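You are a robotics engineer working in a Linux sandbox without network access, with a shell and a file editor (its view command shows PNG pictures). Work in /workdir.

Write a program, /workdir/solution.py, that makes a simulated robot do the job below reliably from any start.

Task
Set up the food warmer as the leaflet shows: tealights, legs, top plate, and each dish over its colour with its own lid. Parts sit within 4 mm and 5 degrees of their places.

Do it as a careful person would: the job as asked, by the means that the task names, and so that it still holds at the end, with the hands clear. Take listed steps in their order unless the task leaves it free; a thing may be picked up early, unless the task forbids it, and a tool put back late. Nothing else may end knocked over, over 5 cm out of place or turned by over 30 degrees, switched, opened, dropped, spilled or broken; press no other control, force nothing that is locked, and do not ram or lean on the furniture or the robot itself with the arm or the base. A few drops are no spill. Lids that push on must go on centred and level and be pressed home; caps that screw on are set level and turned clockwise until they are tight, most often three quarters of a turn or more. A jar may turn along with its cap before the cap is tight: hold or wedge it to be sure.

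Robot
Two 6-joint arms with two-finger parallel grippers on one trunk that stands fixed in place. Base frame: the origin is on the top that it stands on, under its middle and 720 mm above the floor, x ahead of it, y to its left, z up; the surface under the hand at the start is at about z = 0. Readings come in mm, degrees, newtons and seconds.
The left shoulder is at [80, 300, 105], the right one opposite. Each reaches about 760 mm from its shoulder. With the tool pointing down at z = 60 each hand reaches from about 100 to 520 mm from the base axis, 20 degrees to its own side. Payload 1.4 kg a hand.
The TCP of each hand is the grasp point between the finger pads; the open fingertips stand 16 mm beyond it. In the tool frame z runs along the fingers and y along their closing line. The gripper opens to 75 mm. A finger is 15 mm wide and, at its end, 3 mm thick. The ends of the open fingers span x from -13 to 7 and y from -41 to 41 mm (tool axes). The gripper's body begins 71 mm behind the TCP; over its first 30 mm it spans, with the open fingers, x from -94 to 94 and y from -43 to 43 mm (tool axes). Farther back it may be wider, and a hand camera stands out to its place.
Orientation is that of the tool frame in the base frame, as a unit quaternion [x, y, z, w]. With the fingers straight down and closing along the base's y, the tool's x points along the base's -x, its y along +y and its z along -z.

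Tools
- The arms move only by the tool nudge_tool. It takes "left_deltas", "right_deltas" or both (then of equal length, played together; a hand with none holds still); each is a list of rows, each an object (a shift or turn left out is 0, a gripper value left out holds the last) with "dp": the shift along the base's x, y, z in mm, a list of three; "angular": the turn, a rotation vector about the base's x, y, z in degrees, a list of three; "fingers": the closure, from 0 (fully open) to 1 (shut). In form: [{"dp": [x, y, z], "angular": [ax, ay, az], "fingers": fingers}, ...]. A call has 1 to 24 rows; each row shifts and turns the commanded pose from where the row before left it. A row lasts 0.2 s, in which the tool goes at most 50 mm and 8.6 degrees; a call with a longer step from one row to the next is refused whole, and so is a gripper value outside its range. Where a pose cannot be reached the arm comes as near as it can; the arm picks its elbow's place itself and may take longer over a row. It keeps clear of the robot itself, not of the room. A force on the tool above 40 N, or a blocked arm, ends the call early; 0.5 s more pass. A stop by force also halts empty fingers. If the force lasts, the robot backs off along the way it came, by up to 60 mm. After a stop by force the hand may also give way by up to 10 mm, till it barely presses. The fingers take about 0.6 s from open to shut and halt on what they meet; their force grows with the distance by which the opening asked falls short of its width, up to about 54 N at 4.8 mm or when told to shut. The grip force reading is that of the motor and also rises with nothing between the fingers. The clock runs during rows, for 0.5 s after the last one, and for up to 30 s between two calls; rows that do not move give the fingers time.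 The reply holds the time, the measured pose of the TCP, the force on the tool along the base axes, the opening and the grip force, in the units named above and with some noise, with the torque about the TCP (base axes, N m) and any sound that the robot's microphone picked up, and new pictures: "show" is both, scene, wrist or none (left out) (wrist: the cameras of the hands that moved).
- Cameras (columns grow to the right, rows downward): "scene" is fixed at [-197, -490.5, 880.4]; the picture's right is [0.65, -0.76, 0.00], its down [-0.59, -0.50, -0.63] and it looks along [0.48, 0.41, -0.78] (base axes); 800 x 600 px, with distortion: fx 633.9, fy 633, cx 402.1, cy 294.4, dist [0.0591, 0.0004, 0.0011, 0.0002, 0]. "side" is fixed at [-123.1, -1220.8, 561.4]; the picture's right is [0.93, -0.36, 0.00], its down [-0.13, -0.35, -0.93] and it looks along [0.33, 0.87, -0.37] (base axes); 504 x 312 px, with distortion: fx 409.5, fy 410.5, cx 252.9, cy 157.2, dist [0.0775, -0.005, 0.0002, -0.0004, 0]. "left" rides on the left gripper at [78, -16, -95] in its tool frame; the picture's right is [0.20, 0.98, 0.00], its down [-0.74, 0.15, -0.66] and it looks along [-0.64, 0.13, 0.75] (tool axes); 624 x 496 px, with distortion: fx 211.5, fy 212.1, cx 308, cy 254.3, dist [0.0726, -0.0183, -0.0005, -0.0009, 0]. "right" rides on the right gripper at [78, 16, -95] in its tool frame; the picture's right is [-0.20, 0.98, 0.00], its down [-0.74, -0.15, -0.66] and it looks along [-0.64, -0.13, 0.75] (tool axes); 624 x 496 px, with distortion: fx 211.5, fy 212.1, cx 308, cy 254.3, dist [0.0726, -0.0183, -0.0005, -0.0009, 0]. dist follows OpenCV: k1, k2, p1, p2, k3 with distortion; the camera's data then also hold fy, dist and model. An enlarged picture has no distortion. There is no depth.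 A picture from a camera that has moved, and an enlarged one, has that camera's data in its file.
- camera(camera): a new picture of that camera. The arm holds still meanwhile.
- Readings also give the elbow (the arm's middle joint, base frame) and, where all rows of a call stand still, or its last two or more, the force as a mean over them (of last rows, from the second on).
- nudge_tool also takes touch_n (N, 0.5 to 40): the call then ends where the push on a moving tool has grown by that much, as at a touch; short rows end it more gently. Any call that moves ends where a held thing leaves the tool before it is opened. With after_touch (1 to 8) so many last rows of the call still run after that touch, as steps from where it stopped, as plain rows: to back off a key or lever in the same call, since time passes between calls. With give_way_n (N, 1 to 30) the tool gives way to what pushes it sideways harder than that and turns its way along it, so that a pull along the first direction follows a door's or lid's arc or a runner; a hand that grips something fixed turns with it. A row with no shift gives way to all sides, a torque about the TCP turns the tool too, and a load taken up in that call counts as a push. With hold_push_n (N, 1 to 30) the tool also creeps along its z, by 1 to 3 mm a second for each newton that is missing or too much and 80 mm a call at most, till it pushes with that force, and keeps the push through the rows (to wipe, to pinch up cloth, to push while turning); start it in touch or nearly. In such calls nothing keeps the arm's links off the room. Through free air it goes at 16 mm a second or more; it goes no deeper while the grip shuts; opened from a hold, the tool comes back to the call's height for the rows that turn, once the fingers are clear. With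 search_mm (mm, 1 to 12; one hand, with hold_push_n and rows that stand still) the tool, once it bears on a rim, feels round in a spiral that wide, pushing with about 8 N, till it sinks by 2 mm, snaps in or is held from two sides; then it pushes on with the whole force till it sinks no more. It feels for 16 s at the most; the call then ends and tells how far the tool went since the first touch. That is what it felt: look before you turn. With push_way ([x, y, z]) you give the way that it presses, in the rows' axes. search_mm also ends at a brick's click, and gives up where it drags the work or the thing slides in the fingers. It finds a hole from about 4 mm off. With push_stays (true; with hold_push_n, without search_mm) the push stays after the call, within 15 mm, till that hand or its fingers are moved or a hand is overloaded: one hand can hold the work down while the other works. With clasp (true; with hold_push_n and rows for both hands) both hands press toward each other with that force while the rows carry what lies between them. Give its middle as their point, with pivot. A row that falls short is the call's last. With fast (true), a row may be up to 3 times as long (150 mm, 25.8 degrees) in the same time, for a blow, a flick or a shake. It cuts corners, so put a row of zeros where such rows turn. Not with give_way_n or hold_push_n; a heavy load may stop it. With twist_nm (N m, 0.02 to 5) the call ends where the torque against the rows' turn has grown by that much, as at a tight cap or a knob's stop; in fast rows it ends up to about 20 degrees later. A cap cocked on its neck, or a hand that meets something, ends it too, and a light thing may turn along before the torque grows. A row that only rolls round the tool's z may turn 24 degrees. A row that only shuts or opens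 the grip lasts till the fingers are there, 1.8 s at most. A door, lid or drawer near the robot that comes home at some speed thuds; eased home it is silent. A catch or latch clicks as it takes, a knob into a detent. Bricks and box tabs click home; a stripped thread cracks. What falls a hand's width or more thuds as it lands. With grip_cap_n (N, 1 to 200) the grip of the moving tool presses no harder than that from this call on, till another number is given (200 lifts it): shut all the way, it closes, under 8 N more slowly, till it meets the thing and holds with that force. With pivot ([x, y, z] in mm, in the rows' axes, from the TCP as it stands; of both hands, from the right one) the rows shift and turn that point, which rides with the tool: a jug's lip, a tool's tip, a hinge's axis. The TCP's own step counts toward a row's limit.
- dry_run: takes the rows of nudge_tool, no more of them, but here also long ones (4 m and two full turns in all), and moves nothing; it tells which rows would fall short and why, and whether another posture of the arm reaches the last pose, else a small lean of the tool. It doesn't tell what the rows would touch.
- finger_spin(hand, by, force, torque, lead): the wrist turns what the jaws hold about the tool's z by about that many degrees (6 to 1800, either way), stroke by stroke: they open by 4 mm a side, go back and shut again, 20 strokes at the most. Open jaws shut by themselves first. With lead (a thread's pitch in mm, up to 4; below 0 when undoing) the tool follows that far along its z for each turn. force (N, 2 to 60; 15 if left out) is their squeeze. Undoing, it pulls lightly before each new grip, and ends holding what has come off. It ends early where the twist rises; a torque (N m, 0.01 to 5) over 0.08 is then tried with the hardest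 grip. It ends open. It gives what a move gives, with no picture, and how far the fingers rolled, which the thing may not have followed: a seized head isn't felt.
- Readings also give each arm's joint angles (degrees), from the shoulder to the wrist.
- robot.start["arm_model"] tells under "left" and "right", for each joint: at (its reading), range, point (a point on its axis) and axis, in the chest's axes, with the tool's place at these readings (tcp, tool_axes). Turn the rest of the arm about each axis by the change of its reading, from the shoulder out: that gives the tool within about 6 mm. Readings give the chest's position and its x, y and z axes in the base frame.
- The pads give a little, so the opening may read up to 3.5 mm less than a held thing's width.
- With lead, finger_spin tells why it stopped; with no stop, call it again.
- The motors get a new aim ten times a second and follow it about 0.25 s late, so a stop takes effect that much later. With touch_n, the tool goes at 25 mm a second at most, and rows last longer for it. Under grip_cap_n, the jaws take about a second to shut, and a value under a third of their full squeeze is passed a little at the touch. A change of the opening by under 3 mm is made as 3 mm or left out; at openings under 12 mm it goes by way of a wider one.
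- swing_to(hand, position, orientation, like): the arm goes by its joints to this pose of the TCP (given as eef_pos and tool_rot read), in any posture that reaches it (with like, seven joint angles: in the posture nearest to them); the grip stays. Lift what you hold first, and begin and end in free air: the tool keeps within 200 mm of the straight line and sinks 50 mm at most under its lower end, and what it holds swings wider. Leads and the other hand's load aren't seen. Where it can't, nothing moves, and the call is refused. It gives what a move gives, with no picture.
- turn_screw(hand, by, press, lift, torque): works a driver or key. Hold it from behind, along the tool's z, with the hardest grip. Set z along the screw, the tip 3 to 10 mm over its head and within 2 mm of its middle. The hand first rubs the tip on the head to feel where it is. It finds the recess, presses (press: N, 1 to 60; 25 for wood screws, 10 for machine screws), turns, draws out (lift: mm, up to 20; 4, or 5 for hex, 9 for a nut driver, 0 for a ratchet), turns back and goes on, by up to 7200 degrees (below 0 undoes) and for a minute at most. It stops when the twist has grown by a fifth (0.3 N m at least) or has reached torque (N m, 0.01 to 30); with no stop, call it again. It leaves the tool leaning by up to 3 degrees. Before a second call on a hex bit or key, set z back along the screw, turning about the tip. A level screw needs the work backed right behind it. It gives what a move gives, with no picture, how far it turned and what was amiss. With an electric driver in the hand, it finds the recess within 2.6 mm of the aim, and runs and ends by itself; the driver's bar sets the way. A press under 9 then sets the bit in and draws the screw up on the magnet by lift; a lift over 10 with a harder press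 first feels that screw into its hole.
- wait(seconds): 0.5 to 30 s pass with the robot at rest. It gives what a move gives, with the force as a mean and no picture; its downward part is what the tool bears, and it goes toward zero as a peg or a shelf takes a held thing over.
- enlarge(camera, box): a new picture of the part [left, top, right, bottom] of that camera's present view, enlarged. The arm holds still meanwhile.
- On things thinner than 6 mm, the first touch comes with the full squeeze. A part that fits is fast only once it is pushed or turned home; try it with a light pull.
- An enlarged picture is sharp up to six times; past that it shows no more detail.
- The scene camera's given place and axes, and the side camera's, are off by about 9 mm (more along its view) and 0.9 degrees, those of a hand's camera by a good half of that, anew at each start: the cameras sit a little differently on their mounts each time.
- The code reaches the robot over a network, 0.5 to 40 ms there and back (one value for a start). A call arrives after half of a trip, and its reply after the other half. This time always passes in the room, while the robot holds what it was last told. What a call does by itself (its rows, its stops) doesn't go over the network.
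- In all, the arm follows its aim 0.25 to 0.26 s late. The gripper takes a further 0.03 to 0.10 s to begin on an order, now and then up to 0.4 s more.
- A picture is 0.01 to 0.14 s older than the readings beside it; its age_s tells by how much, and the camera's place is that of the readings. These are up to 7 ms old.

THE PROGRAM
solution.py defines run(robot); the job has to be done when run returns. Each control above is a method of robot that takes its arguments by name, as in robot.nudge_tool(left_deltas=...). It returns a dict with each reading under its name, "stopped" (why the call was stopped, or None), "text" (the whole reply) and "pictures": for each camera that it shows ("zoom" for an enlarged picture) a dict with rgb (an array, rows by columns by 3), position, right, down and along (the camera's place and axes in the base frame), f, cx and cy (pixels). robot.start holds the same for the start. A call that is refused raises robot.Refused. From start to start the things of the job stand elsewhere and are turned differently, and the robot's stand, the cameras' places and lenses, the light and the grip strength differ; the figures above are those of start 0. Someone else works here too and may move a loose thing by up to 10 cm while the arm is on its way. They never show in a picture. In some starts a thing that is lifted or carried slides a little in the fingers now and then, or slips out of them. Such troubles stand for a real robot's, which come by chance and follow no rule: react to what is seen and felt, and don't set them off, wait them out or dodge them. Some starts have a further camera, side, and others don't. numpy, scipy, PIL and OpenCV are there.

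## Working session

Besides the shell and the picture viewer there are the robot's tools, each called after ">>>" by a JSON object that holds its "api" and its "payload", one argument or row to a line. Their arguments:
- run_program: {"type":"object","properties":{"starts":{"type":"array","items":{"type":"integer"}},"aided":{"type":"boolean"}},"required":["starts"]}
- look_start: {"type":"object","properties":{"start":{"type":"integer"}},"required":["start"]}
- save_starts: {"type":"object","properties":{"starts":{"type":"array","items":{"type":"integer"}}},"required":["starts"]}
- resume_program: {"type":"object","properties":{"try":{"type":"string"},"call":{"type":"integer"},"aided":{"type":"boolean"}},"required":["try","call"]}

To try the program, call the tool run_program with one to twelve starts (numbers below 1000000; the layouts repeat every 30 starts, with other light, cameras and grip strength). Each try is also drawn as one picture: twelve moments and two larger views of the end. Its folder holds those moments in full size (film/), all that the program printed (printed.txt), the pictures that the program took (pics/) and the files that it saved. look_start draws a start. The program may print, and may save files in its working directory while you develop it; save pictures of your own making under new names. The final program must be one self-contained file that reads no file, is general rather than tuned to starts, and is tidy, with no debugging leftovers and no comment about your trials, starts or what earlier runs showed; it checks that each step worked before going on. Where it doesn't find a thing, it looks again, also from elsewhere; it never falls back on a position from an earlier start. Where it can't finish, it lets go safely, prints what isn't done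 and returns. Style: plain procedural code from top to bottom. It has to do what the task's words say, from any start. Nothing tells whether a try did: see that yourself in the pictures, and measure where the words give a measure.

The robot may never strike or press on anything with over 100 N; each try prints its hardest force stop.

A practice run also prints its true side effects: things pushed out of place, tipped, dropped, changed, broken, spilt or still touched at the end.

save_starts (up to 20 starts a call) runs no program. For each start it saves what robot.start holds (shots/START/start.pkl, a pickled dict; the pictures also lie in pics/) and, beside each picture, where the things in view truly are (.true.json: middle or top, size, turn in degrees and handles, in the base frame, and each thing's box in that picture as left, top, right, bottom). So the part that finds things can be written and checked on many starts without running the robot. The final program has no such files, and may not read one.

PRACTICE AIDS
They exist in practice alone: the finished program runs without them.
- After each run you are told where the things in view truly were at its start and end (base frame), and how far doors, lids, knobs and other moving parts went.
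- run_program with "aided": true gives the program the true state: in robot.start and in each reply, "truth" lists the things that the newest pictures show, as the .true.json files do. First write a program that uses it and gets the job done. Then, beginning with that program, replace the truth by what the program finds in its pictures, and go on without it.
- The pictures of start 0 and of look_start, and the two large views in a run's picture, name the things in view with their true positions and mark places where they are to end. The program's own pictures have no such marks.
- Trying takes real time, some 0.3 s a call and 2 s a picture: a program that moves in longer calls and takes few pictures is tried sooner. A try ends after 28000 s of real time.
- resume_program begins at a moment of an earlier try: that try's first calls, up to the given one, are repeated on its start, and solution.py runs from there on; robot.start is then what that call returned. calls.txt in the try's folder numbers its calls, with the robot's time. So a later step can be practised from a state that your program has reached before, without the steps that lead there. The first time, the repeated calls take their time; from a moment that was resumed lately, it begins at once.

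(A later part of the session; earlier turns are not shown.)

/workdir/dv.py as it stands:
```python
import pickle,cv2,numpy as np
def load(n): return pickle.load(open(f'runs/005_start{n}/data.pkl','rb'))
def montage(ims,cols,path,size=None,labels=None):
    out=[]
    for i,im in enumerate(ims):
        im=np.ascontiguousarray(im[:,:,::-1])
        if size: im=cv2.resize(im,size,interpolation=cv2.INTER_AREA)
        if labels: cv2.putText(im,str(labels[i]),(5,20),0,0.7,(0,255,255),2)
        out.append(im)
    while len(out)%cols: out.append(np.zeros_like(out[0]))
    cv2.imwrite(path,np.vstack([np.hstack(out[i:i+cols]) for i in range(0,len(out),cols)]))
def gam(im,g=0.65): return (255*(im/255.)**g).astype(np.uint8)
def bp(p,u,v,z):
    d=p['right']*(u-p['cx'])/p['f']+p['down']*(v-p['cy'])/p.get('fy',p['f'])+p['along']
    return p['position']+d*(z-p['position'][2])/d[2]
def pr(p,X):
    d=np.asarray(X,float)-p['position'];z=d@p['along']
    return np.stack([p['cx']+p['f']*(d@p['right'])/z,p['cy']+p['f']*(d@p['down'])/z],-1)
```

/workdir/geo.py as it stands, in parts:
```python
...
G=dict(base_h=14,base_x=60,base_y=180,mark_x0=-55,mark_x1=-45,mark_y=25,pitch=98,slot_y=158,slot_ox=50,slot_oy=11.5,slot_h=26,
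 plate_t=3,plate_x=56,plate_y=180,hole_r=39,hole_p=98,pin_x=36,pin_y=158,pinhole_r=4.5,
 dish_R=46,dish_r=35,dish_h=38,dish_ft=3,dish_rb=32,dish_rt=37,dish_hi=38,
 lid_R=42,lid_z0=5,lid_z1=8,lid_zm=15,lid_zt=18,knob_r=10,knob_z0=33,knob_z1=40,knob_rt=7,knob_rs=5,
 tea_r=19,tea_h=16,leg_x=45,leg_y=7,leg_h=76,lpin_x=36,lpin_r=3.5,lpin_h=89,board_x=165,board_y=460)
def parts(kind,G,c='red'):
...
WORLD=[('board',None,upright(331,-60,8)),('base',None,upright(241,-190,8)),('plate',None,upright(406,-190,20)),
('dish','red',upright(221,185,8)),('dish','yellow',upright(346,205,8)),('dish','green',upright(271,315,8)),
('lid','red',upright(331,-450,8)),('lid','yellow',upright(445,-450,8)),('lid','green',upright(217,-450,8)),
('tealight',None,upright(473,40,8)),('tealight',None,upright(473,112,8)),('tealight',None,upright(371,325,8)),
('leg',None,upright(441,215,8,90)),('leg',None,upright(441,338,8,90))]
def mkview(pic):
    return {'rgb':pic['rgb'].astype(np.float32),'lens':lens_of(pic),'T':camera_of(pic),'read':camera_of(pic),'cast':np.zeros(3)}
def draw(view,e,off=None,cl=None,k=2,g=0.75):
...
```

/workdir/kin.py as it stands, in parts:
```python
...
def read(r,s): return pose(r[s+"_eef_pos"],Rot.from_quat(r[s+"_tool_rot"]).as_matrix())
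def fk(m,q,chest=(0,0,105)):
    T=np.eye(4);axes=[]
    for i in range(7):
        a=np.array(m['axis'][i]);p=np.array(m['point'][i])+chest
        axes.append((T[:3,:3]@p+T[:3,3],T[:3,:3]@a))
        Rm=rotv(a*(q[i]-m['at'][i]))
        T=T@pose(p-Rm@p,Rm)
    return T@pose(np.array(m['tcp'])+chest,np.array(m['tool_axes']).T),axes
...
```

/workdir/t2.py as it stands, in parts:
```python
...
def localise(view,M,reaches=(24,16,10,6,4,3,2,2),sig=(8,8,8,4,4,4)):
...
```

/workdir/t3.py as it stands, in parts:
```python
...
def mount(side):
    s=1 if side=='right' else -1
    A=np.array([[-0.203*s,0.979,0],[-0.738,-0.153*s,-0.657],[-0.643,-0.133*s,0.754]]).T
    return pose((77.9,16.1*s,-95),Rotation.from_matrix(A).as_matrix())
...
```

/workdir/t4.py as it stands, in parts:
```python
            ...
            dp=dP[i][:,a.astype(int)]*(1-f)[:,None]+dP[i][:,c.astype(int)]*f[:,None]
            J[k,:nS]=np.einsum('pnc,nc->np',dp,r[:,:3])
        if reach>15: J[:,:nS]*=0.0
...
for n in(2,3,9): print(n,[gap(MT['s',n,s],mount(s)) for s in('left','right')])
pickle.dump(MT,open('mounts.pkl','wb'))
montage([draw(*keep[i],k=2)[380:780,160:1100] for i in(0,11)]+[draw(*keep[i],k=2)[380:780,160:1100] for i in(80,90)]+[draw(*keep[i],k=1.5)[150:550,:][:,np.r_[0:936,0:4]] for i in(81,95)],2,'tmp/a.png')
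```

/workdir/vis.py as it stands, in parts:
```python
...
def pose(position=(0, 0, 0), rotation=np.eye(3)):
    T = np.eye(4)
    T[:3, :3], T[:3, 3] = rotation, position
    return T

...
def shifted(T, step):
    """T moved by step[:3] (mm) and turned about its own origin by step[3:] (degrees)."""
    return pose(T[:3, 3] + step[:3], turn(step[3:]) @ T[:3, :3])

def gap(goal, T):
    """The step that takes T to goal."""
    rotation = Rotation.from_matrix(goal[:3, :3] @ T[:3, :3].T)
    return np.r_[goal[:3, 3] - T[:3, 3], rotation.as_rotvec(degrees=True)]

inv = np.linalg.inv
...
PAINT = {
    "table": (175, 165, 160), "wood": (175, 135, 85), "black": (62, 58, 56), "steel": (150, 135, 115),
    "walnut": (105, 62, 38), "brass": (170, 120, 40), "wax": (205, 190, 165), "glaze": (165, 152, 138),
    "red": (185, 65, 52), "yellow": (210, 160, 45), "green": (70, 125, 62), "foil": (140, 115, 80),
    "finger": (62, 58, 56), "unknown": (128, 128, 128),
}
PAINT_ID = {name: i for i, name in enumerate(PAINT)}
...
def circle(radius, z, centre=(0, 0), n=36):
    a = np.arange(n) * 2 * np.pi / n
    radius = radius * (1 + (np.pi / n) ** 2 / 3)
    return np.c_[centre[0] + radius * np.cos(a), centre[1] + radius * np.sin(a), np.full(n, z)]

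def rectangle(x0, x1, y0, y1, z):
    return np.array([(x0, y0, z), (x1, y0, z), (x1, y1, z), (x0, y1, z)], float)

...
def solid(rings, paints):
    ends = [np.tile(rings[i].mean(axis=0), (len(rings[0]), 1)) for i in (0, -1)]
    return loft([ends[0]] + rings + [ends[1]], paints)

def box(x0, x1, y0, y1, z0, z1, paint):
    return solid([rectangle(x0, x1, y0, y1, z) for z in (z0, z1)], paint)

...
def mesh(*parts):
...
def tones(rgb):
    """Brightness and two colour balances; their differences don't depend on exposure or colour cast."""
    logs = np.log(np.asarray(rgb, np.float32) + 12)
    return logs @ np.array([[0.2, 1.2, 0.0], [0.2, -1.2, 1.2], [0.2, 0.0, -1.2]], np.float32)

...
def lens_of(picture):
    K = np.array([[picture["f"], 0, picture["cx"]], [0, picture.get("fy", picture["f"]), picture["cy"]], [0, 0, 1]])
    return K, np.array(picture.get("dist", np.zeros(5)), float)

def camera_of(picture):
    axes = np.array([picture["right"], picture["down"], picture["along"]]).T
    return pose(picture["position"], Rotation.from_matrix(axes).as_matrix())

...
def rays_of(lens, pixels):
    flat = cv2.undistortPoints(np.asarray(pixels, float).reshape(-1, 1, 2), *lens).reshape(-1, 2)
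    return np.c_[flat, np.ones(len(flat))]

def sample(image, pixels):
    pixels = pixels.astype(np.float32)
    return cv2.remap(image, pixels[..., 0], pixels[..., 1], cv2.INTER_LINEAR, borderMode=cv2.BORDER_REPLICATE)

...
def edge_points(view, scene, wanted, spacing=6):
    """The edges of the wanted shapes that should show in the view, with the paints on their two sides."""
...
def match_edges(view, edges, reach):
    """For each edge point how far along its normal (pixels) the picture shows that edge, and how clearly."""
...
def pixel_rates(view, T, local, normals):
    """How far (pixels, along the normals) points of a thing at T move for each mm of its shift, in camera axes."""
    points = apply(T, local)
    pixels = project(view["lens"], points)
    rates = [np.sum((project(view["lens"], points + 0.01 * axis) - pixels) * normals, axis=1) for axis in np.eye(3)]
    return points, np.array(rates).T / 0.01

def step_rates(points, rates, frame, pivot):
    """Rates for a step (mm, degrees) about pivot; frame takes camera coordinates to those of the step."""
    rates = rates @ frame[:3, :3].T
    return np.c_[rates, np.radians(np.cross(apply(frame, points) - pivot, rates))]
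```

View /workdir/tmp/a.png

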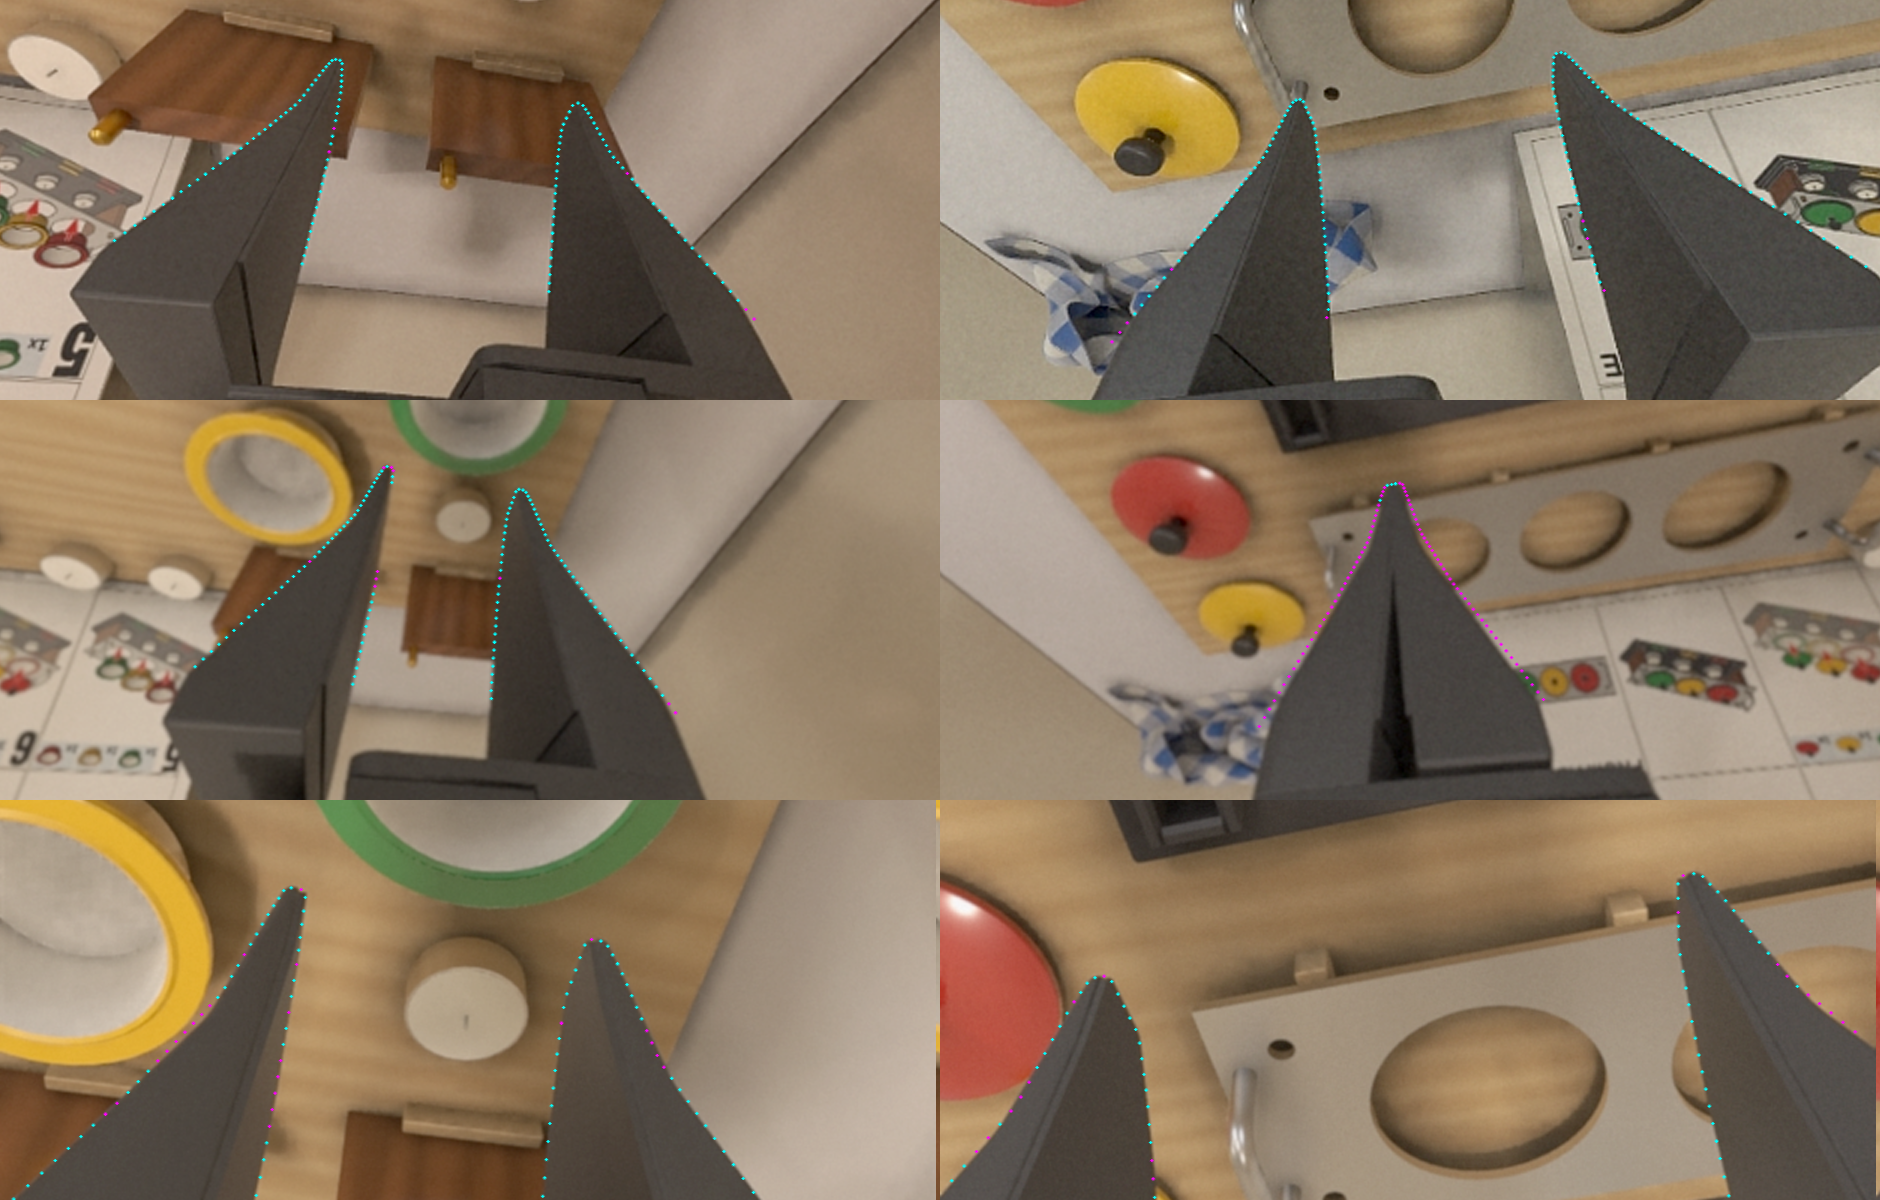

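```bash
cd /workdir && cat >> geo.py <<'EOF'
FINGER=[(-58,-45,5.5,3.6,27.3),(-45,-42,5.7,2.8,21.8),(-25,-40,6,1.6,12.9),(-6,-24,5,0.1,6.8),(10,-11.8,6,0,3.7),(16,-5.2,5.7,0,2.5)]
FM=[mesh(solid([rectangle(a,b,*sorted((sg*c,sg*d)),z) for z,a,b,c,d in FINGER],'finger')) for sg in(1,-1)]
BODY=mesh(box(-40,12,-68,68,-150,-53,'unknown'))
def hand_scene(C,op): return [(FM[0],C@pose((0,op/2,0))),(FM[1],C@pose((0,-op/2,0))),(BODY,C)]
EOF
cat > t5.py <<'EOF'
from dv import *
from geo import *
from t2 import localise
import geo,sys
np.set_printoptions(precision=2,suppress=True,linewidth=200)
MT=pickle.load(open('mounts.pkl','rb'))
views=[];poses={};reads={}
M=[(mesh(*parts(k,G,c)),T) for k,c,T in WORLD]
for n in(2,3,9):
    d=load(n)['data']
    for i,x in enumerate(d):
        if x['tag']=='fing' and i<71: continue
        v=mkview(x['pic']);cam=x['cam']
        key=(n,cam,0 if cam=='scene' else x['r']['t'])
        v.update(key=key,n=n,i=i,hand=[] if cam=='scene' else hand_scene(inv(MT['s',n,cam]),75),r=x['r'],cam=cam)
        if key not in poses:
            localise(v,M);poses[key]=v['T'];reads[key]=v['read']
        views.append(v)
keys=list(poses);names=list(G);G0=dict(G);nG=len(names)
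fixed={'base_x','base_y','plate_x','plate_y','dish_R','dish_h','lid_R','tea_r','leg_x','leg_y','lpin_h','board_x','board_y'}
for reach in(5,4,3,3,2,2,2):
    M=[(mesh(*parts(k,G,c)),T) for k,c,T in WORLD]
    dP={}
    for kind in set(w[0] for w in WORLD):
        P0=np.vstack([p[0] for p in parts(kind,G)])
        dP[kind]=np.array([(np.vstack([p[0] for p in parts(kind,dict(G,**{nm:G[nm]+.01}))])-P0)/.01 for nm in names])
    N=nG+6*len(keys);rows=[];cols={}
    for v in views:
        v['T']=poses[v['key']];C=inv(v['T']);scene=[(m,C@T) for m,T in M]+v['hand']
        z=v['lens'][0][0,0]/(211.5 if v['cam']!='scene' else 640)
        e=edge_points(v,scene,range(len(M)),8)
        if e is None or len(e['index'])<10: continue
        off,cl=match_edges(v,e,int(reach*z**.7));v['m']=(e,off,cl)
        J=np.zeros((len(off),nG+6))
        for i in set(e['index']):
            k=e['index']==i
            pts,rates=pixel_rates(v,scene[i][1],e['local'][k],e['normals'][k])
            r=step_rates(pts,rates,v['T'],v['T'][:3,3]);J[k,nG:]=-r
            a,c,f=e['src'][k].T;D=dP[WORLD[i][0]]
            dp=D[:,a.astype(int)]*(1-f)[:,None]+D[:,c.astype(int)]*f[:,None]
            J[k,:nG]=np.einsum('pnc,nc->np',dp,r[:,:3]@WORLD[i][2][:3,:3])
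        rows.append((np.r_[np.arange(nG),nG+6*keys.index(v['key'])+np.arange(6)],J,off,cl))
    x=np.zeros(N)
    for it in range(6):
        H=np.zeros((N,N));b=np.zeros(N);s=max(.8,reach*.8*.75**it)
        for ids,J,off,cl in rows:
            w=cl/(1+((off-J@x[ids])/s)**2)**2*.2
            H[np.ix_(ids,ids)]+=J.T@(J*w[:,None]);b[ids]+=J.T@(w*off)
        sig=np.array([.3 if nm in fixed else 3 for nm in names])
        H[:nG,:nG]+=np.diag(1/sig**2);b[:nG]+=np.array([G0[nm]-G[nm] for nm in names])/sig**2
        for j,k in enumerate(keys):
            I=1/np.array([10,10,10,4,4,4])**2;sl=slice(nG+6*j,nG+6*j+6)
            H[sl,sl]+=np.diag(I);b[sl]+=I*gap(reads[k],poses[k])
        x=np.linalg.solve(H,b)
    for j,nm in enumerate(names): G[nm]+=x[j]
    for j,k in enumerate(keys): poses[k]=shifted(poses[k],x[nG+6*j:nG+6*j+6])
    print(reach,np.mean(np.concatenate([(abs(r[2])<.7)&(r[3]>.3) for r in rows])))
sd=np.sqrt(np.diag(np.linalg.inv(H)))
print(' '.join('%s=%.1f(%.1f)'%(nm,G[nm],sd[j]) for j,nm in enumerate(names)))
pickle.dump(dict(G=G,poses=poses,reads=reads,views=[{k:v[k] for k in('key','n','i','r','cam','m') if k in v} for v in views]),open('ba.pkl','wb'))
for p in PAINT:
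    c=[sample(v['rgb'],(v['m'][0]['pixels']-3*v['m'][0]['normals'])[None])[0][(v['m'][0]['inner']==PAINT_ID[p])&(abs(v['m'][1])<1)] for v in views if 'm' in v and v['cam']!='scene' and len(v['m'][1])]
    c=np.vstack(c)
    if len(c): print(p,np.median(c,0).round(),tones(c).std(0))
EOF
time python3 t5.py
```

```text
5 0.4624684276994317
4 0.7033457542760083
3 0.7132058870580708
3 0.7157460664860609
2 0.7142209843144048
2 0.7153665501321022
2 0.7150422880926336
base_h=14.1(0.1) base_x=59.4(0.0) base_y=179.6(0.0) mark_x0=-55.0(0.0) mark_x1=-44.8(0.0) mark_y=25.2(0.0) pitch=98.2(0.1) slot_y=158.6(0.6) slot_ox=50.3(0.5) slot_oy=11.6(0.5) slot_h=25.7(0.6) plate_t=4.6(0.1) plate_x=56.1(0.0) plate_y=180.1(0.0) hole_r=38.9(0.0) hole_p=98.0(0.0) pin_x=36.0(0.1) pin_y=158.0(0.1) pinhole_r=4.3(0.1) dish_R=45.8(0.0) dish_r=34.8(0.0) dish_h=38.1(0.1) dish_ft=3.0(0.2) dish_rb=27.8(0.8) dish_rt=40.9(0.8) dish_hi=38.5(0.1) lid_R=41.8(0.0) lid_z0=8.4(0.2) lid_z1=10.4(0.1) lid_zm=15.0(3.0) lid_zt=18.8(0.3) knob_r=10.5(0.1) knob_z0=33.7(0.3) knob_z1=39.5(0.2) knob_rt=7.0(0.5) knob_rs=5.2(0.2) tea_r=18.4(0.0) tea_h=16.7(0.1) leg_x=44.9(0.0) leg_y=7.1(0.0) leg_h=75.4(0.1) lpin_x=36.0(0.1) lpin_r=3.3(0.0) lpin_h=89.8(0.1) board_x=164.7(0.0) board_y=459.5(0.1)
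wood [147. 113.  74.] [0.12 0.03 0.05]
black [47. 40. 35.] [0.16 0.08 0.12]
steel [125. 108.  89.] [0.07 0.02 0.03]
walnut [70. 42. 22.] [0.14 0.08 0.12]
brass [118.  79.  21.] [0.17 0.09 0.25]
wax [193. 172. 145.] [0.11 0.02 0.02]
glaze [127. 114.  97.] [0.17 0.07 0.16]
red [141.  46.  35.] [0.16 0.24 0.07]
yellow [179. 129.  30.] [0.12 0.03 0.3 ]
green [55. 92. 44.] [0.14 0.17 0.11]
real	0m40.978s
user	1m17.703s
sys	0m0.972s
```

```bash
cd /workdir && cat > t6.py <<'EOF'
from dv import *
from geo import *
from t3 import mount
import kin
np.set_printoptions(precision=1,suppress=True,linewidth=200)
B=pickle.load(open('ba.pkl','rb'));MT=pickle.load(open('mounts.pkl','rb'))
for n in(2,3,9):
  model=load(n)['model']
  for s in('left','right'):
    seen=set();A=[];Y=[];prev=None
    for v in B['views']:
        if v['n']!=n or v['cam']!=s or v['key'] in seen: continue
        seen.add(v['key']);k=v['key']
        true=B['poses'][k]@inv(MT['s',n,s]);read=B['reads'][k]@inv(mount(s))
        q=np.array(v['r'][s+'_joint angles']);T,axes=kin.fk(model[s],q)
        e=gap(true,read)
        J=np.array([np.r_[np.radians(np.cross(a,T[:3,3]-p)),a] for p,a in axes]).T[:,[0,1,3,4,5,6]]
        dq=np.linalg.solve(J,e)
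        if n!=3: print(n,s[0],read[:3,3].round(),'err',e,'dq',dq,'fk',gap(T,read)[:3],'')
        A.append(np.c_[J,np.eye(6)]);Y.append(e)
    W=np.array([1,1,1,3,3,3]);A=np.array(A);Y=np.array(Y)
    x=np.linalg.lstsq(np.vstack([(A*W[:,None]).reshape(-1,12),np.diag([.3]*6+[.1,.1,.3,1,1,1])]),np.r_[(Y*W).ravel(),np.zeros(12)],rcond=None)[0]
    print('FIT',n,s,x,'res',(Y-A@x).std(0).round(2))
EOF
python3 t6.py
```

```text
2 l [259. 301. 161.] err [-1.3 -0.1  1.9 -0.3 -0.1 -2. ] dq [ 0.2 -0.3 -0.2  0.4 -0.3 -1.8] fk [ 0.1 -0.5 -0.3] 
2 l [233. 201. 160.] err [-0.2  0.4  1.3 -0.1 -0.  -2.3] dq [ 0.3 -0.1 -0.2  0.3 -0.1 -2. ] fk [-0.1 -0.1 -0.2] 
2 l [161. 127. 160.] err [ 1.7  1.8  0.9  0.1 -0.  -2.1] dq [-0.1 -0.  -0.2  0.3  0.1 -2.2] fk [ 0.1 -0.3 -0.5] 
2 l [178.  94. 153.] err [ 2.   1.8  1.1  0.1 -0.  -2.1] dq [-0.1 -0.  -0.2  0.3  0.1 -2.2] fk [-0.  -0.4 -0.2] 
2 l [234.  -3. 110.] err [ 1.5  0.4  0.4  0.4  0.1 -2.3] dq [ 0.1  0.5 -0.7  0.6  0.1 -2.3] fk [ 0.1 -0.3 -0.4] 
2 l [281. -11. 153.] err [ 0.7  2.3 -0.6  0.8 -0.3 -2.3] dq [ 0.   0.2 -0.2  0.5  0.1 -2.4] fk [-0.3 -0.5 -0.5] 
2 l [371.  83. 148.] err [-1.   1.3  0.5  0.6 -0.1 -2.3] dq [ 0.2 -0.1 -0.   0.4  0.  -2.2] fk [ 0.1 -0.2 -0.1] 
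2 l [441.  81. 111.] err [-0.6  1.7  0.3  0.7  0.  -2.2] dq [ 0.   0.1 -0.2  0.5 -0.2 -2.3] fk [-0.3 -0.6 -1. ] 
2 l [428. 203. 171.] err [-1.6 -0.4  1.   0.6  0.2 -2.4] dq [ 0.4  0.1 -0.4  0.7 -0.  -2.1] fk [-0.1 -0.7  0.1] 
2 l [385. 243. 170.] err [-0.  -0.1  1.6  0.2  0.2 -2.2] dq [ 0.1  0.  -0.4  0.6 -0.2 -2.1] fk [ 0.2  0.1 -0.1] 
2 l [360. 301. 150.] err [-1.4 -0.9  1.9 -0.1  0.2 -2.3] dq [ 0.3 -0.1 -0.3  0.5 -0.3 -2. ] fk [ 0.1 -0.4 -0.2] 
2 l [251. 190. 101.] err [-0.1  0.5  1.5 -0.  -0.1 -2.3] dq [ 0.3 -0.2 -0.2  0.3 -0.  -2. ] fk [ 0.1 -0.5 -0. ] 
2 l [259. 302. 160.] err [-1.3 -0.4  1.6 -0.4 -0.2 -2. ] dq [ 0.2 -0.4 -0.1  0.3 -0.4 -1.8] fk [ 0.4 -0.4 -0. ] 
2 l [260. 302. 161.] err [-0.9 -0.4  1.5 -0.4 -0.1 -2.1] dq [ 0.2 -0.2 -0.2  0.3 -0.4 -1.9] fk [-0.  -0.6 -0.2] 
FIT 2 left [-0.  -0.  -0.5  1.1 -0.3 -2.3  1.7 -1.5 -1.2 -0.1 -0.5  0. ] res [0.4 0.5 0.6 0.1 0.2 0.1]
2 r [ 257. -335.  160.] err [-0.9  3.8  3.7  2.6 -0.   0.6] dq [-0.8  0.2 -0.9  1.2 -2.6 -1.4] fk [-0.1  0.1  0.7] 
2 r [ 250. -231.  161.] err [-2.7 -0.1  2.9  1.9  1.5  0.4] dq [-1.3  0.2 -0.7  1.3 -2.3 -1.6] fk [-0.   0.2  0.3] 
2 r [ 189. -146.  159.] err [-2.9 -3.3  2.2  0.7  2.2  0.5] dq [-1.3 -0.1 -0.2  1.2 -2.1 -1.8] fk [-0.4  0.1  0.4] 
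2 r [ 211. -127.  131.] err [-3.5 -2.9  2.   0.7  2.2  0.7] dq [-1.  -0.1 -0.2  1.2 -2.1 -1.7] fk [-0.5  0.3  0.3] 
2 r [ 235. -200.   80.] err [-3.  -0.5  2.3  1.6  1.5  0.7] dq [-1.1 -0.2 -0.2  1.  -2.1 -1.7] fk [-0.5  0.1  0.2] 
2 r [ 238. -331.   80.] err [-0.4  3.4  3.   2.6 -0.2  0.7] dq [-0.9 -0.1 -0.6  0.9 -2.6 -1.6] fk [-0.6  0.3  0. ] 
2 r [ 241. -427.  111.] err [ 1.2  4.   3.4  2.7 -1.1  0.4] dq [-0.9  0.2 -0.9  1.3 -2.8 -1.3] fk [-0.4  0.3  0.2] 
2 r [ 347. -465.  110.] err [ 0.5  2.   3.4  2.8 -0.8  0.4] dq [-0.9  0.5 -1.4  1.6 -2.8 -1.3] fk [0.3 0.1 0.8] 
2 r [ 397. -359.  110.] err [-1.1  0.1  3.3  2.6  0.3  0.4] dq [-1.1  0.5 -1.3  1.5 -2.6 -1.5] fk [-0.8  0.   0.4] 
2 r [ 398. -209.  111.] err [-0.9 -2.2  2.2  2.1  1.5  0.4] dq [-1.3  0.6 -1.3  1.6 -2.4 -1.7] fk [ 0.3  0.1 -0.2] 
2 r [ 341. -197.  149.] err [-3.  -1.3  3.   1.7  1.6  0.7] dq [-1.1  0.4 -0.9  1.6 -2.3 -1.6] fk [-0.1 -0.7  0. ] 
2 r [ 257. -103.  150.] err [-3.5 -2.6  2.6  0.8  2.   0.7] dq [-1.   0.2 -0.5  1.4 -2.  -1.5] fk [ 0.1 -0.1  0.4] 
2 r [ 261. -300.  160.] err [-1.7  2.2  3.   2.5  0.5  0.5] dq [-1.1  0.2 -0.7  1.1 -2.5 -1.6] fk [-0.4  0.2  0.3] 
2 r [ 260. -301.  160.] err [-1.4  2.2  2.8  2.5  0.6  0.5] dq [-1.1  0.3 -0.8  1.1 -2.5 -1.6] fk [-0.5  0.3 -0. ] 
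FIT 2 right [-0.8  0.  -0.3  1.5 -2.7 -1.2  3.2 -1.9  0.7 -0.3 -0.6  0.1] res [0.5 0.4 0.5 0.1 0.2 0.1]
FIT 3 left [-0.3  0.2 -0.3  3.5 -0.6 -1.2 12.1 -0.6 -1.1 -0.  -0.7 -0.3] res [0.8 0.6 0.6 0.1 0.2 0.1]
FIT 3 right [ 0.4  0.5 -0.5  1.9  0.8  4.3  4.6 -2.4  0.4 -0.1 -1.1 -0.2] res [0.4 0.6 0.9 0.2 0.1 0.1]
9 l [260. 300. 160.] err [-0.8  1.9  1.2  1.6 -1.7  1. ] dq [ 0.5 -1.6  0.9 -0.9  1.6  1.5] fk [ 0.1 -0.1 -0.4] 
9 l [234. 199. 161.] err [ 0.  -0.1  0.5  0.9 -2.4  1.1] dq [ 1.2 -1.4  0.9 -1.1  2.   2.3] fk [-0.   0.1 -0.2] 
9 l [160. 126. 160.] err [-0.7 -2.6 -0.1  0.1 -2.6  0.9] dq [ 1.8 -0.7  0.4 -1.   2.3  2.8] fk [-0.2  0.  -0.6] 
9 l [174. 106. 156.] err [ 0.1 -2.1 -0.1  0.2 -2.8  1.1] dq [ 1.5 -0.7  0.5 -1.1  2.4  2.7] fk [ 0.3  0.1 -0.3] 
9 l [231.   1. 110.] err [-0.3 -1.6 -0.2  0.3 -2.5  1. ] dq [ 1.  -0.7  0.9 -1.1  2.3  2. ] fk [-0.2 -0.3 -0. ] 
9 l [278. -13. 151.] err [-1.9 -2.6  0.7  0.2 -2.1  1.3] dq [ 1.3 -0.8  1.1 -1.3  2.4  2. ] fk [-0.2 -0.1 -0.2] 
9 l [371.  82. 151.] err [-2.  -2.1  1.8  0.6 -2.   1.1] dq [ 1.2 -1.4  1.6 -1.5  2.2  1.8] fk [ 0.1  0.6 -0.4] 
9 l [442.  79. 110.] err [-2.1 -2.1  2.5  0.6 -1.7  1.3] dq [ 1.  -1.5  1.8 -1.6  2.1  1.7] fk [ 0.2  0.4 -0.3] 
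9 l [428. 202. 174.] err [-0.5 -0.4  2.5  1.1 -1.5  1.4] dq [ 0.7 -1.2  1.3 -1.2  1.9  1.7] fk [ 0.4  0.1 -0.1] 
9 l [384. 243. 171.] err [-1.2  0.7  3.5  1.  -1.7  1.3] dq [ 0.6 -1.3  1.  -1.   1.7  1.6] fk [ 0.2 -0.3 -0.2] 
9 l [359. 299. 150.] err [-1.2  0.5  1.5  1.5 -1.5  0.9] dq [ 0.6 -1.6  1.5 -1.3  1.6  1.4] fk [-0.2  0.3 -0.5] 
9 l [250. 190. 100.] err [ 0.1  0.1  0.8  1.  -2.5  1.1] dq [ 1.1 -1.6  1.1 -1.2  2.1  2.2] fk [ 0.4  0.1 -0.3] 
9 l [260. 300. 160.] err [-1.   1.2  0.8  1.6 -1.7  0.8] dq [ 0.7 -1.7  1.  -1.1  1.6  1.5] fk [ 0.1  0.2 -0.5] 
9 l [260. 300. 161.] err [-0.4  1.4  0.8  1.6 -1.6  0.8] dq [ 0.6 -1.5  0.9 -1.   1.6  1.4] fk [ 0.1  0.1 -0.1] 
FIT 9 left [ 0.5 -0.1 -0.  -0.6  1.7  1.4 -3.5 -0.5  0.8 -0.  -0.8 -0. ] res [0.6 0.4 0.7 0.1 0.2 0.1]
9 r [ 257. -336.  160.] err [-1.2 -3.6  3.3 -0.2 -4.9  0.8] dq [-1.2 -4.3  2.2 -2.8 -0.7 -2. ] fk [-0.3 -0.4  0.2] 
9 r [ 249. -230.  160.] err [-2.8  5.2  3.4  2.  -4.4  0.5] dq [ 1.2 -4.3  2.2 -2.7 -0.4  0.7] fk [-0.2 -0.4  0.4] 
9 r [ 190. -146.  160.] err [-9.5 13.2  3.3  3.7 -2.7  0.6] dq [ 3.6 -3.1  1.2 -2.7 -0.3  3. ] fk [-0.4 -0.5  0.3] 
9 r [ 204. -137.  146.] err [-8.6 12.4  3.1  3.5 -2.9  0.5] dq [ 3.2 -3.2  1.6 -2.9 -0.2  2.7] fk [-0.6 -0.   0.2] 
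9 r [ 236. -200.   80.] err [-3.9  7.9  2.9  2.7 -4.1  0.5] dq [ 1.9 -4.7  2.8 -2.9 -0.3  1.4] fk [-0.1 -0.3  0.2] 
9 r [ 239. -331.   81.] err [-0.6 -3.8  2.7 -0.2 -4.9  0.9] dq [-1.3 -4.9  2.5 -2.5 -0.7 -2.1] fk [-0.4 -0.2 -0. ] 
9 r [ 242. -426.  110.] err [ -3.5 -11.7   2.2  -1.9  -4.3   0.8] dq [-2.9 -3.4  2.1 -3.2 -0.9 -3.7] fk [-0.2 -0.2  0.2] 
9 r [ 346. -465.  109.] err [ -3.5 -10.9   1.6  -1.5  -4.4   0.5] dq [-2.1 -3.9  4.3 -5.  -0.9 -2.6] fk [0.1 0.  0.3] 
9 r [ 396. -359.  110.] err [-1.7 -4.1  2.2 -0.2 -4.7  0.7] dq [-0.9 -5.   5.9 -5.6 -0.7 -1.5] fk [-0.5 -0.6  0.1] 
9 r [ 399. -208.  108.] err [-1.8  3.1  2.2  1.6 -4.3  0.5] dq [ 0.4 -5.   6.1 -5.7 -0.5 -0.1] fk [-0.  -0.7  0. ] 
9 r [ 340. -196.  151.] err [-2.5  4.4  4.8  1.8 -4.3  0.6] dq [ 0.7 -4.5  3.9 -4.  -0.4  0.2] fk [0.1 0.  0.2] 
9 r [ 258. -101.  150.] err [-6.5 10.8  5.1  2.9 -3.5  0.6] dq [ 2.4 -3.6  2.6 -3.5  0.1  1.8] fk [ 0.5 -0.4  0. ] 
9 r [ 260. -301.  159.] err [-1.  -0.4  2.8  0.7 -4.8  0.8] dq [-0.4 -4.4  2.4 -2.8 -0.7 -1.2] fk [-0.2 -0.4  0.3] 
9 r [ 261. -301.  160.] err [-1.1 -0.8  2.5  0.6 -4.8  0.8] dq [-0.5 -4.4  2.5 -2.9 -0.6 -1.3] fk [-0.1 -0.2 -0. ] 
FIT 9 right [ -0.1   0.3  -1.   -3.4  -0.6  -0.4 -19.8  -2.    2.7  -0.   -0.6   0.4] res [0.3 0.4 0.4 0.1 0.1 0.1]
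```

```bash
cd /workdir
cat > collect_body.py <<'EOF'
import pickle
def run(robot):
    data=[]
    r=robot.nudge_tool(right_deltas=[{"dp":[-20,-15,0]}]*6)
    def snap(cam,X,rad):
        p=robot.start['pictures'][cam];H,W=p['rgb'].shape[:2]
        d=np.array(X)-p['position'];z=d@p['along']
        u,v,k=p['cx']+p['f']*(d@p['right'])/z,p['cy']+p['f']*(d@p['down'])/z,p['f']/z
        w=rad*k;h=w*.75
        u=np.clip(u,w,W-w);v=np.clip(v,h,H-h)
        q=robot.enlarge(camera=cam,box=[int(u-w),int(v-h),int(u+w),int(v+h)])
        data.append(dict(pic=q['pictures']['zoom'],r={k:v for k,v in r.items() if k not in('pictures','truth')}))
    snap('side',np.array(r['right_eef_pos'])+[0,0,110],200)
    r=robot.nudge_tool(right_deltas=[{"angular":[0,0,-15]}]*6)
    snap('side',np.array(r['right_eef_pos'])+[0,0,110],200)
    snap('side',[280,-450,30],130)
    snap('side',[406,-362,40],100)
    snap('side',[221,185,30],120)
    pickle.dump(data,open('data.pkl','wb'))
EOF
cat kin.py collect_body.py > solution.py
```

```text
(no output)
```

>>> {"api": "run_program", "payload": {
  "starts": [0],
  "aided": true
}}

```text
start 0: the program ran to its end; ended at 4 s after 7 calls; force stops 0; side effects: none; picture: runs/006_start0/film.png
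truly, at the start (base frame, mm): warmer leg middle [441.0, 215.0, 53.0], turned 0.0 degrees; warmer leg middle [441.0, 338.0, 53.0], turned 0.0 degrees; top plate middle [406.0, -190.0, 40.0], turned -90.0 degrees; tealight middle [473.0, 40.0, 16.0], turned -90.0 degrees; red dish middle [221.0, 185.0, 27.0], turned -90.0 degrees; red dish lid middle [331.0, -450.0, 29.0], turned -90.0 degrees; tealight middle [473.0, 112.0, 16.0], turned -90.0 degrees; yellow dish middle [346.0, 205.0, 27.0], turned -90.0 degrees; yellow dish lid middle [445.0, -450.0, 29.0], turned -90.0 degrees; tealight middle [371.0, 325.0, 16.0], turned -90.0 degrees; green dish middle [271.0, 315.0, 27.0], turned -90.0 degrees; green dish lid middle [217.0, -450.0, 29.0], turned -90.0 degrees; warmer base middle [241.0, -190.0, 21.0], turned -90.0 degrees; warmer parts board middle [331.0, -60.0, 10.0], turned -90.0 degrees; blue drying cloth middle [602.0, -497.0, 22.0], its own corners [[544.0, -388.0, 1.0], [603.0, -503.0, 1.0], [513.0, -625.0, 13.0], [666.0, -511.0, 1.0]], 18% lying open; food warmer leaflet middle [601.0, -48.0, 133.0], turned -90.0 degrees
truly, at the end (base frame, mm): warmer leg middle [441.0, 215.0, 53.0], turned 0.0 degrees; warmer leg middle [441.0, 338.0, 53.0], turned 0.0 degrees; top plate middle [406.0, -190.0, 40.0], turned -90.0 degrees; tealight middle [473.0, 40.0, 16.0], turned -90.0 degrees; red dish middle [221.0, 185.0, 27.0], turned -90.0 degrees; red dish lid middle [331.0, -450.0, 29.0], turned -90.0 degrees; tealight middle [473.0, 112.0, 16.0], turned -90.0 degrees; yellow dish middle [346.0, 205.0, 27.0], turned -90.0 degrees; yellow dish lid middle [445.0, -450.0, 29.0], turned -90.0 degrees; tealight middle [371.0, 325.0, 16.0], turned -90.0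 degrees; green dish middle [271.0, 315.0, 27.0], turned -90.0 degrees; green dish lid middle [217.0, -450.0, 29.0], turned -90.0 degrees; warmer base middle [241.0, -190.0, 21.0], turned -90.0 degrees; warmer parts board middle [331.0, -60.0, 10.0], turned -90.0 degrees; blue drying cloth middle [602.0, -497.0, 22.0], its own corners [[544.0, -388.0, 1.0], [603.0, -503.0, 1.0], [513.0, -625.0, 13.0], [666.0, -511.0, 1.0]], 18% lying open; food warmer leaflet middle [601.0, -48.0, 133.0], turned -90.0 degrees
```

```bash
cd /workdir && python3 -c "
from dv import *
from kin import *
import glob
d=pickle.load(open(sorted(glob.glob('runs/*start0'))[-1]+'/data.pkl','rb'))
ims=[]
for i,x in enumerate(d[:4]):
    im=gam(x['pic']['rgb']).copy();im=cv2.resize(im,None,fx=1.6,fy=1.6,interpolation=cv2.INTER_CUBIC)
    if i<2:
        T=read(x['r'],'right')
        for z in(16,-58,-71,-100,-150):
            for a in(-100,-50,0,50,100):
                P=[a,0,z] if i==0 else [0,a,z]
                u,v=pr(x['pic'],T[:3,:3]@P+T[:3,3])*1.6
                cv2.circle(im,(int(u),int(v)),2,(255,0,255),-1)
    ims.append(im[:590,:800])
montage(ims,2,'tmp/a.png',(800,590))
"
```

```text
(no output)
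```

View /workdir/tmp/a.png

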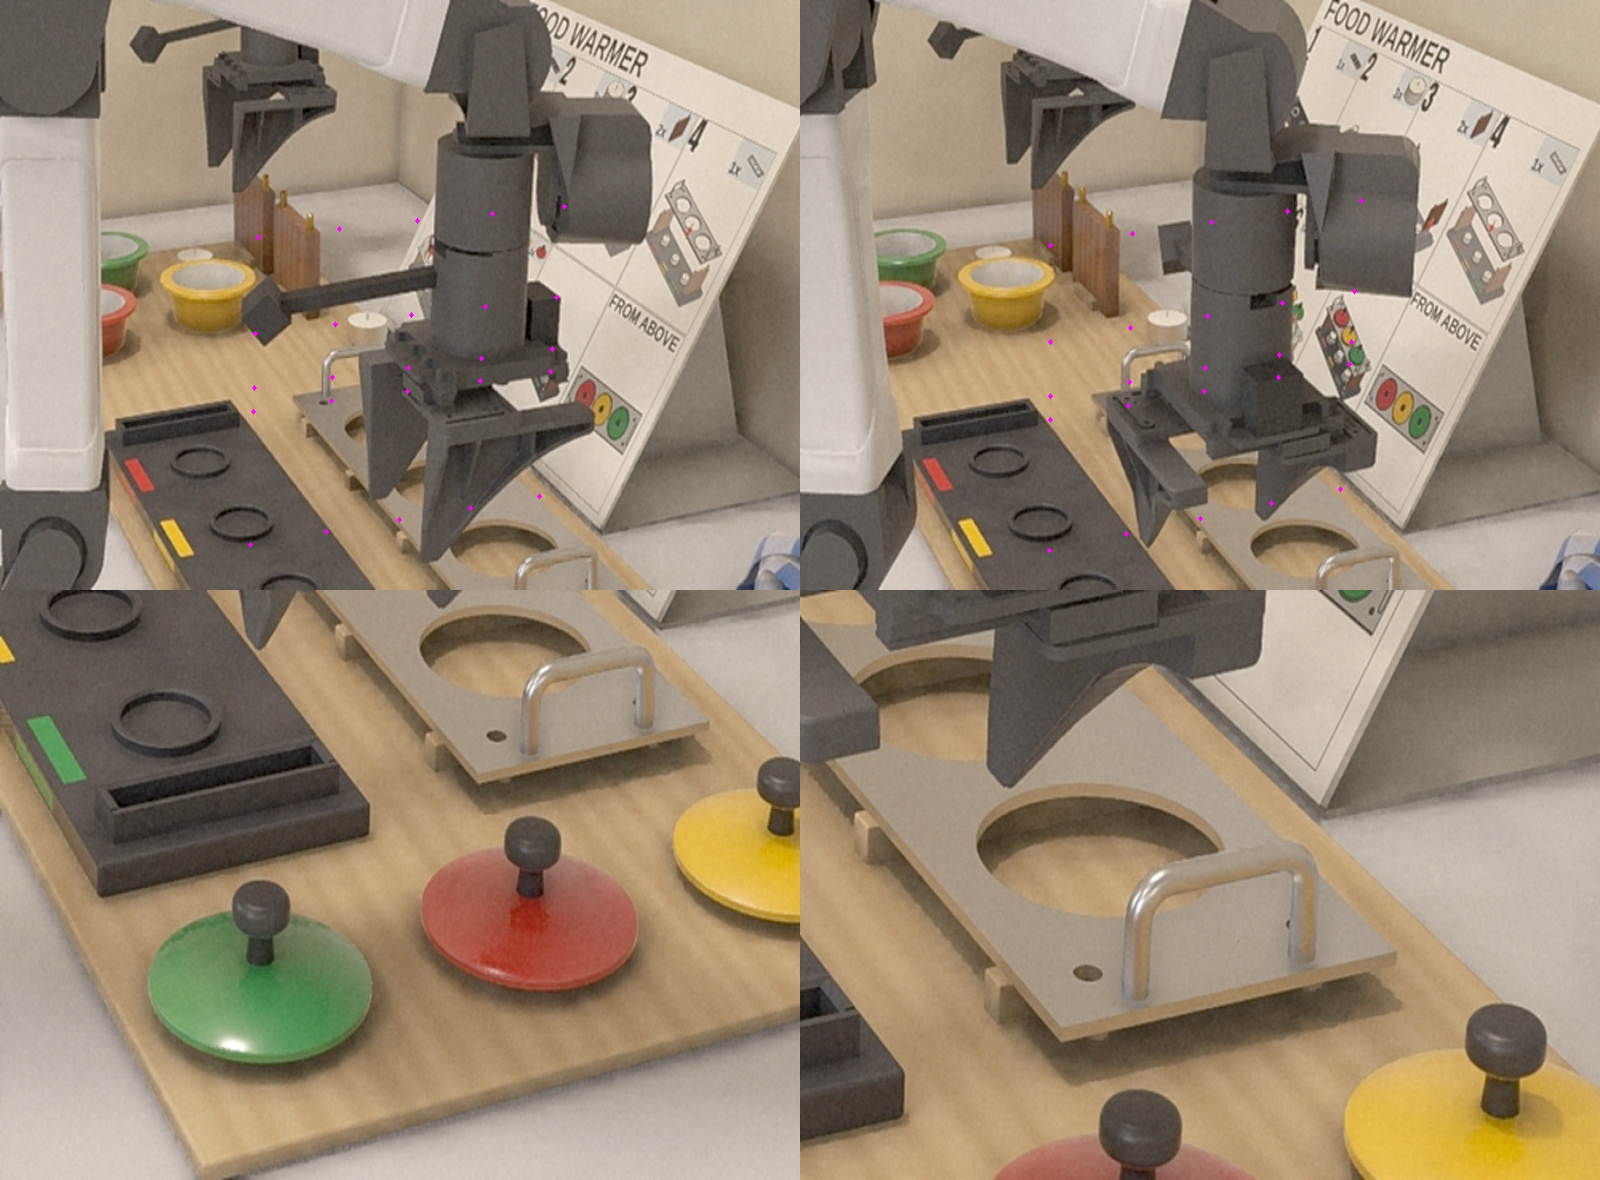

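```bash
cd /workdir && python3 -c "
from dv import *
from geo import *
import glob
np.set_printoptions(precision=1,suppress=True)
s=pickle.load(open('shots/0/start.pkl','rb'));p=s['pictures']['scene']
for uv in [(433,64),(647,160)]:
    T=camera_of(p);r=T[:3,:3]@rays_of(lens_of(p),[uv])[0];print(T[:3,3]+r*(265-T[2,3])/r[2])
print(bp(p,433,64,265))
d=pickle.load(open(sorted(glob.glob('runs/*start0'))[-1]+'/data.pkl','rb'))
x=d[4];im=cv2.resize(gam(x['pic']['rgb']),None,fx=2,fy=2,interpolation=cv2.INTER_CUBIC)
e=load(3)['data'][8]['pic']
print(x['pic']['f'],np.linalg.norm(x['pic']['position']-[346,205,30]),np.dot(x['pic']['along'],np.array([346,205,30])-x['pic']['position']))
montage([im[100:500,400:1000]],1,'tmp/a.png')
# plate handle from side zoom
q=d[3]['pic']
for n,(u,v),y in [('plate near corner',(1063,1027),-370),('foot1',(1136,995),-362),('foot2',(1303,958),-362),('bar top',(1215,852),-362),('bar bot',(1215,878),-362),('postL',(1123,950),-362),('postR',(1149,950),-362)]:
    u=(u-800)/1.6;v=(v-590)/1.6
    r=q['right']*(u-q['cx'])/q['f']+q['down']*(v-q['cy'])/q['f']+q['along'];print(n,q['position']+r*(y-q['position'][1])/r[1])
"
```

```text
[615.8 134.6 265. ]
[ 617.7 -273.7  265. ]
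[619.9 137.4 265. ]
2619.2 1592.2771147008298 1589.1917
plate near corner [ 355.1 -370.    -5.7]
foot1 [ 383.9 -362.    -5.1]
foot2 [ 441.4 -362.    -4. ]
bar top [ 407.7 -362.    38.7]
bar bot [ 408.4 -362.    29.9]
postL [ 378.5 -362.    11.4]
postR [ 387.3 -362.     9.6]
```

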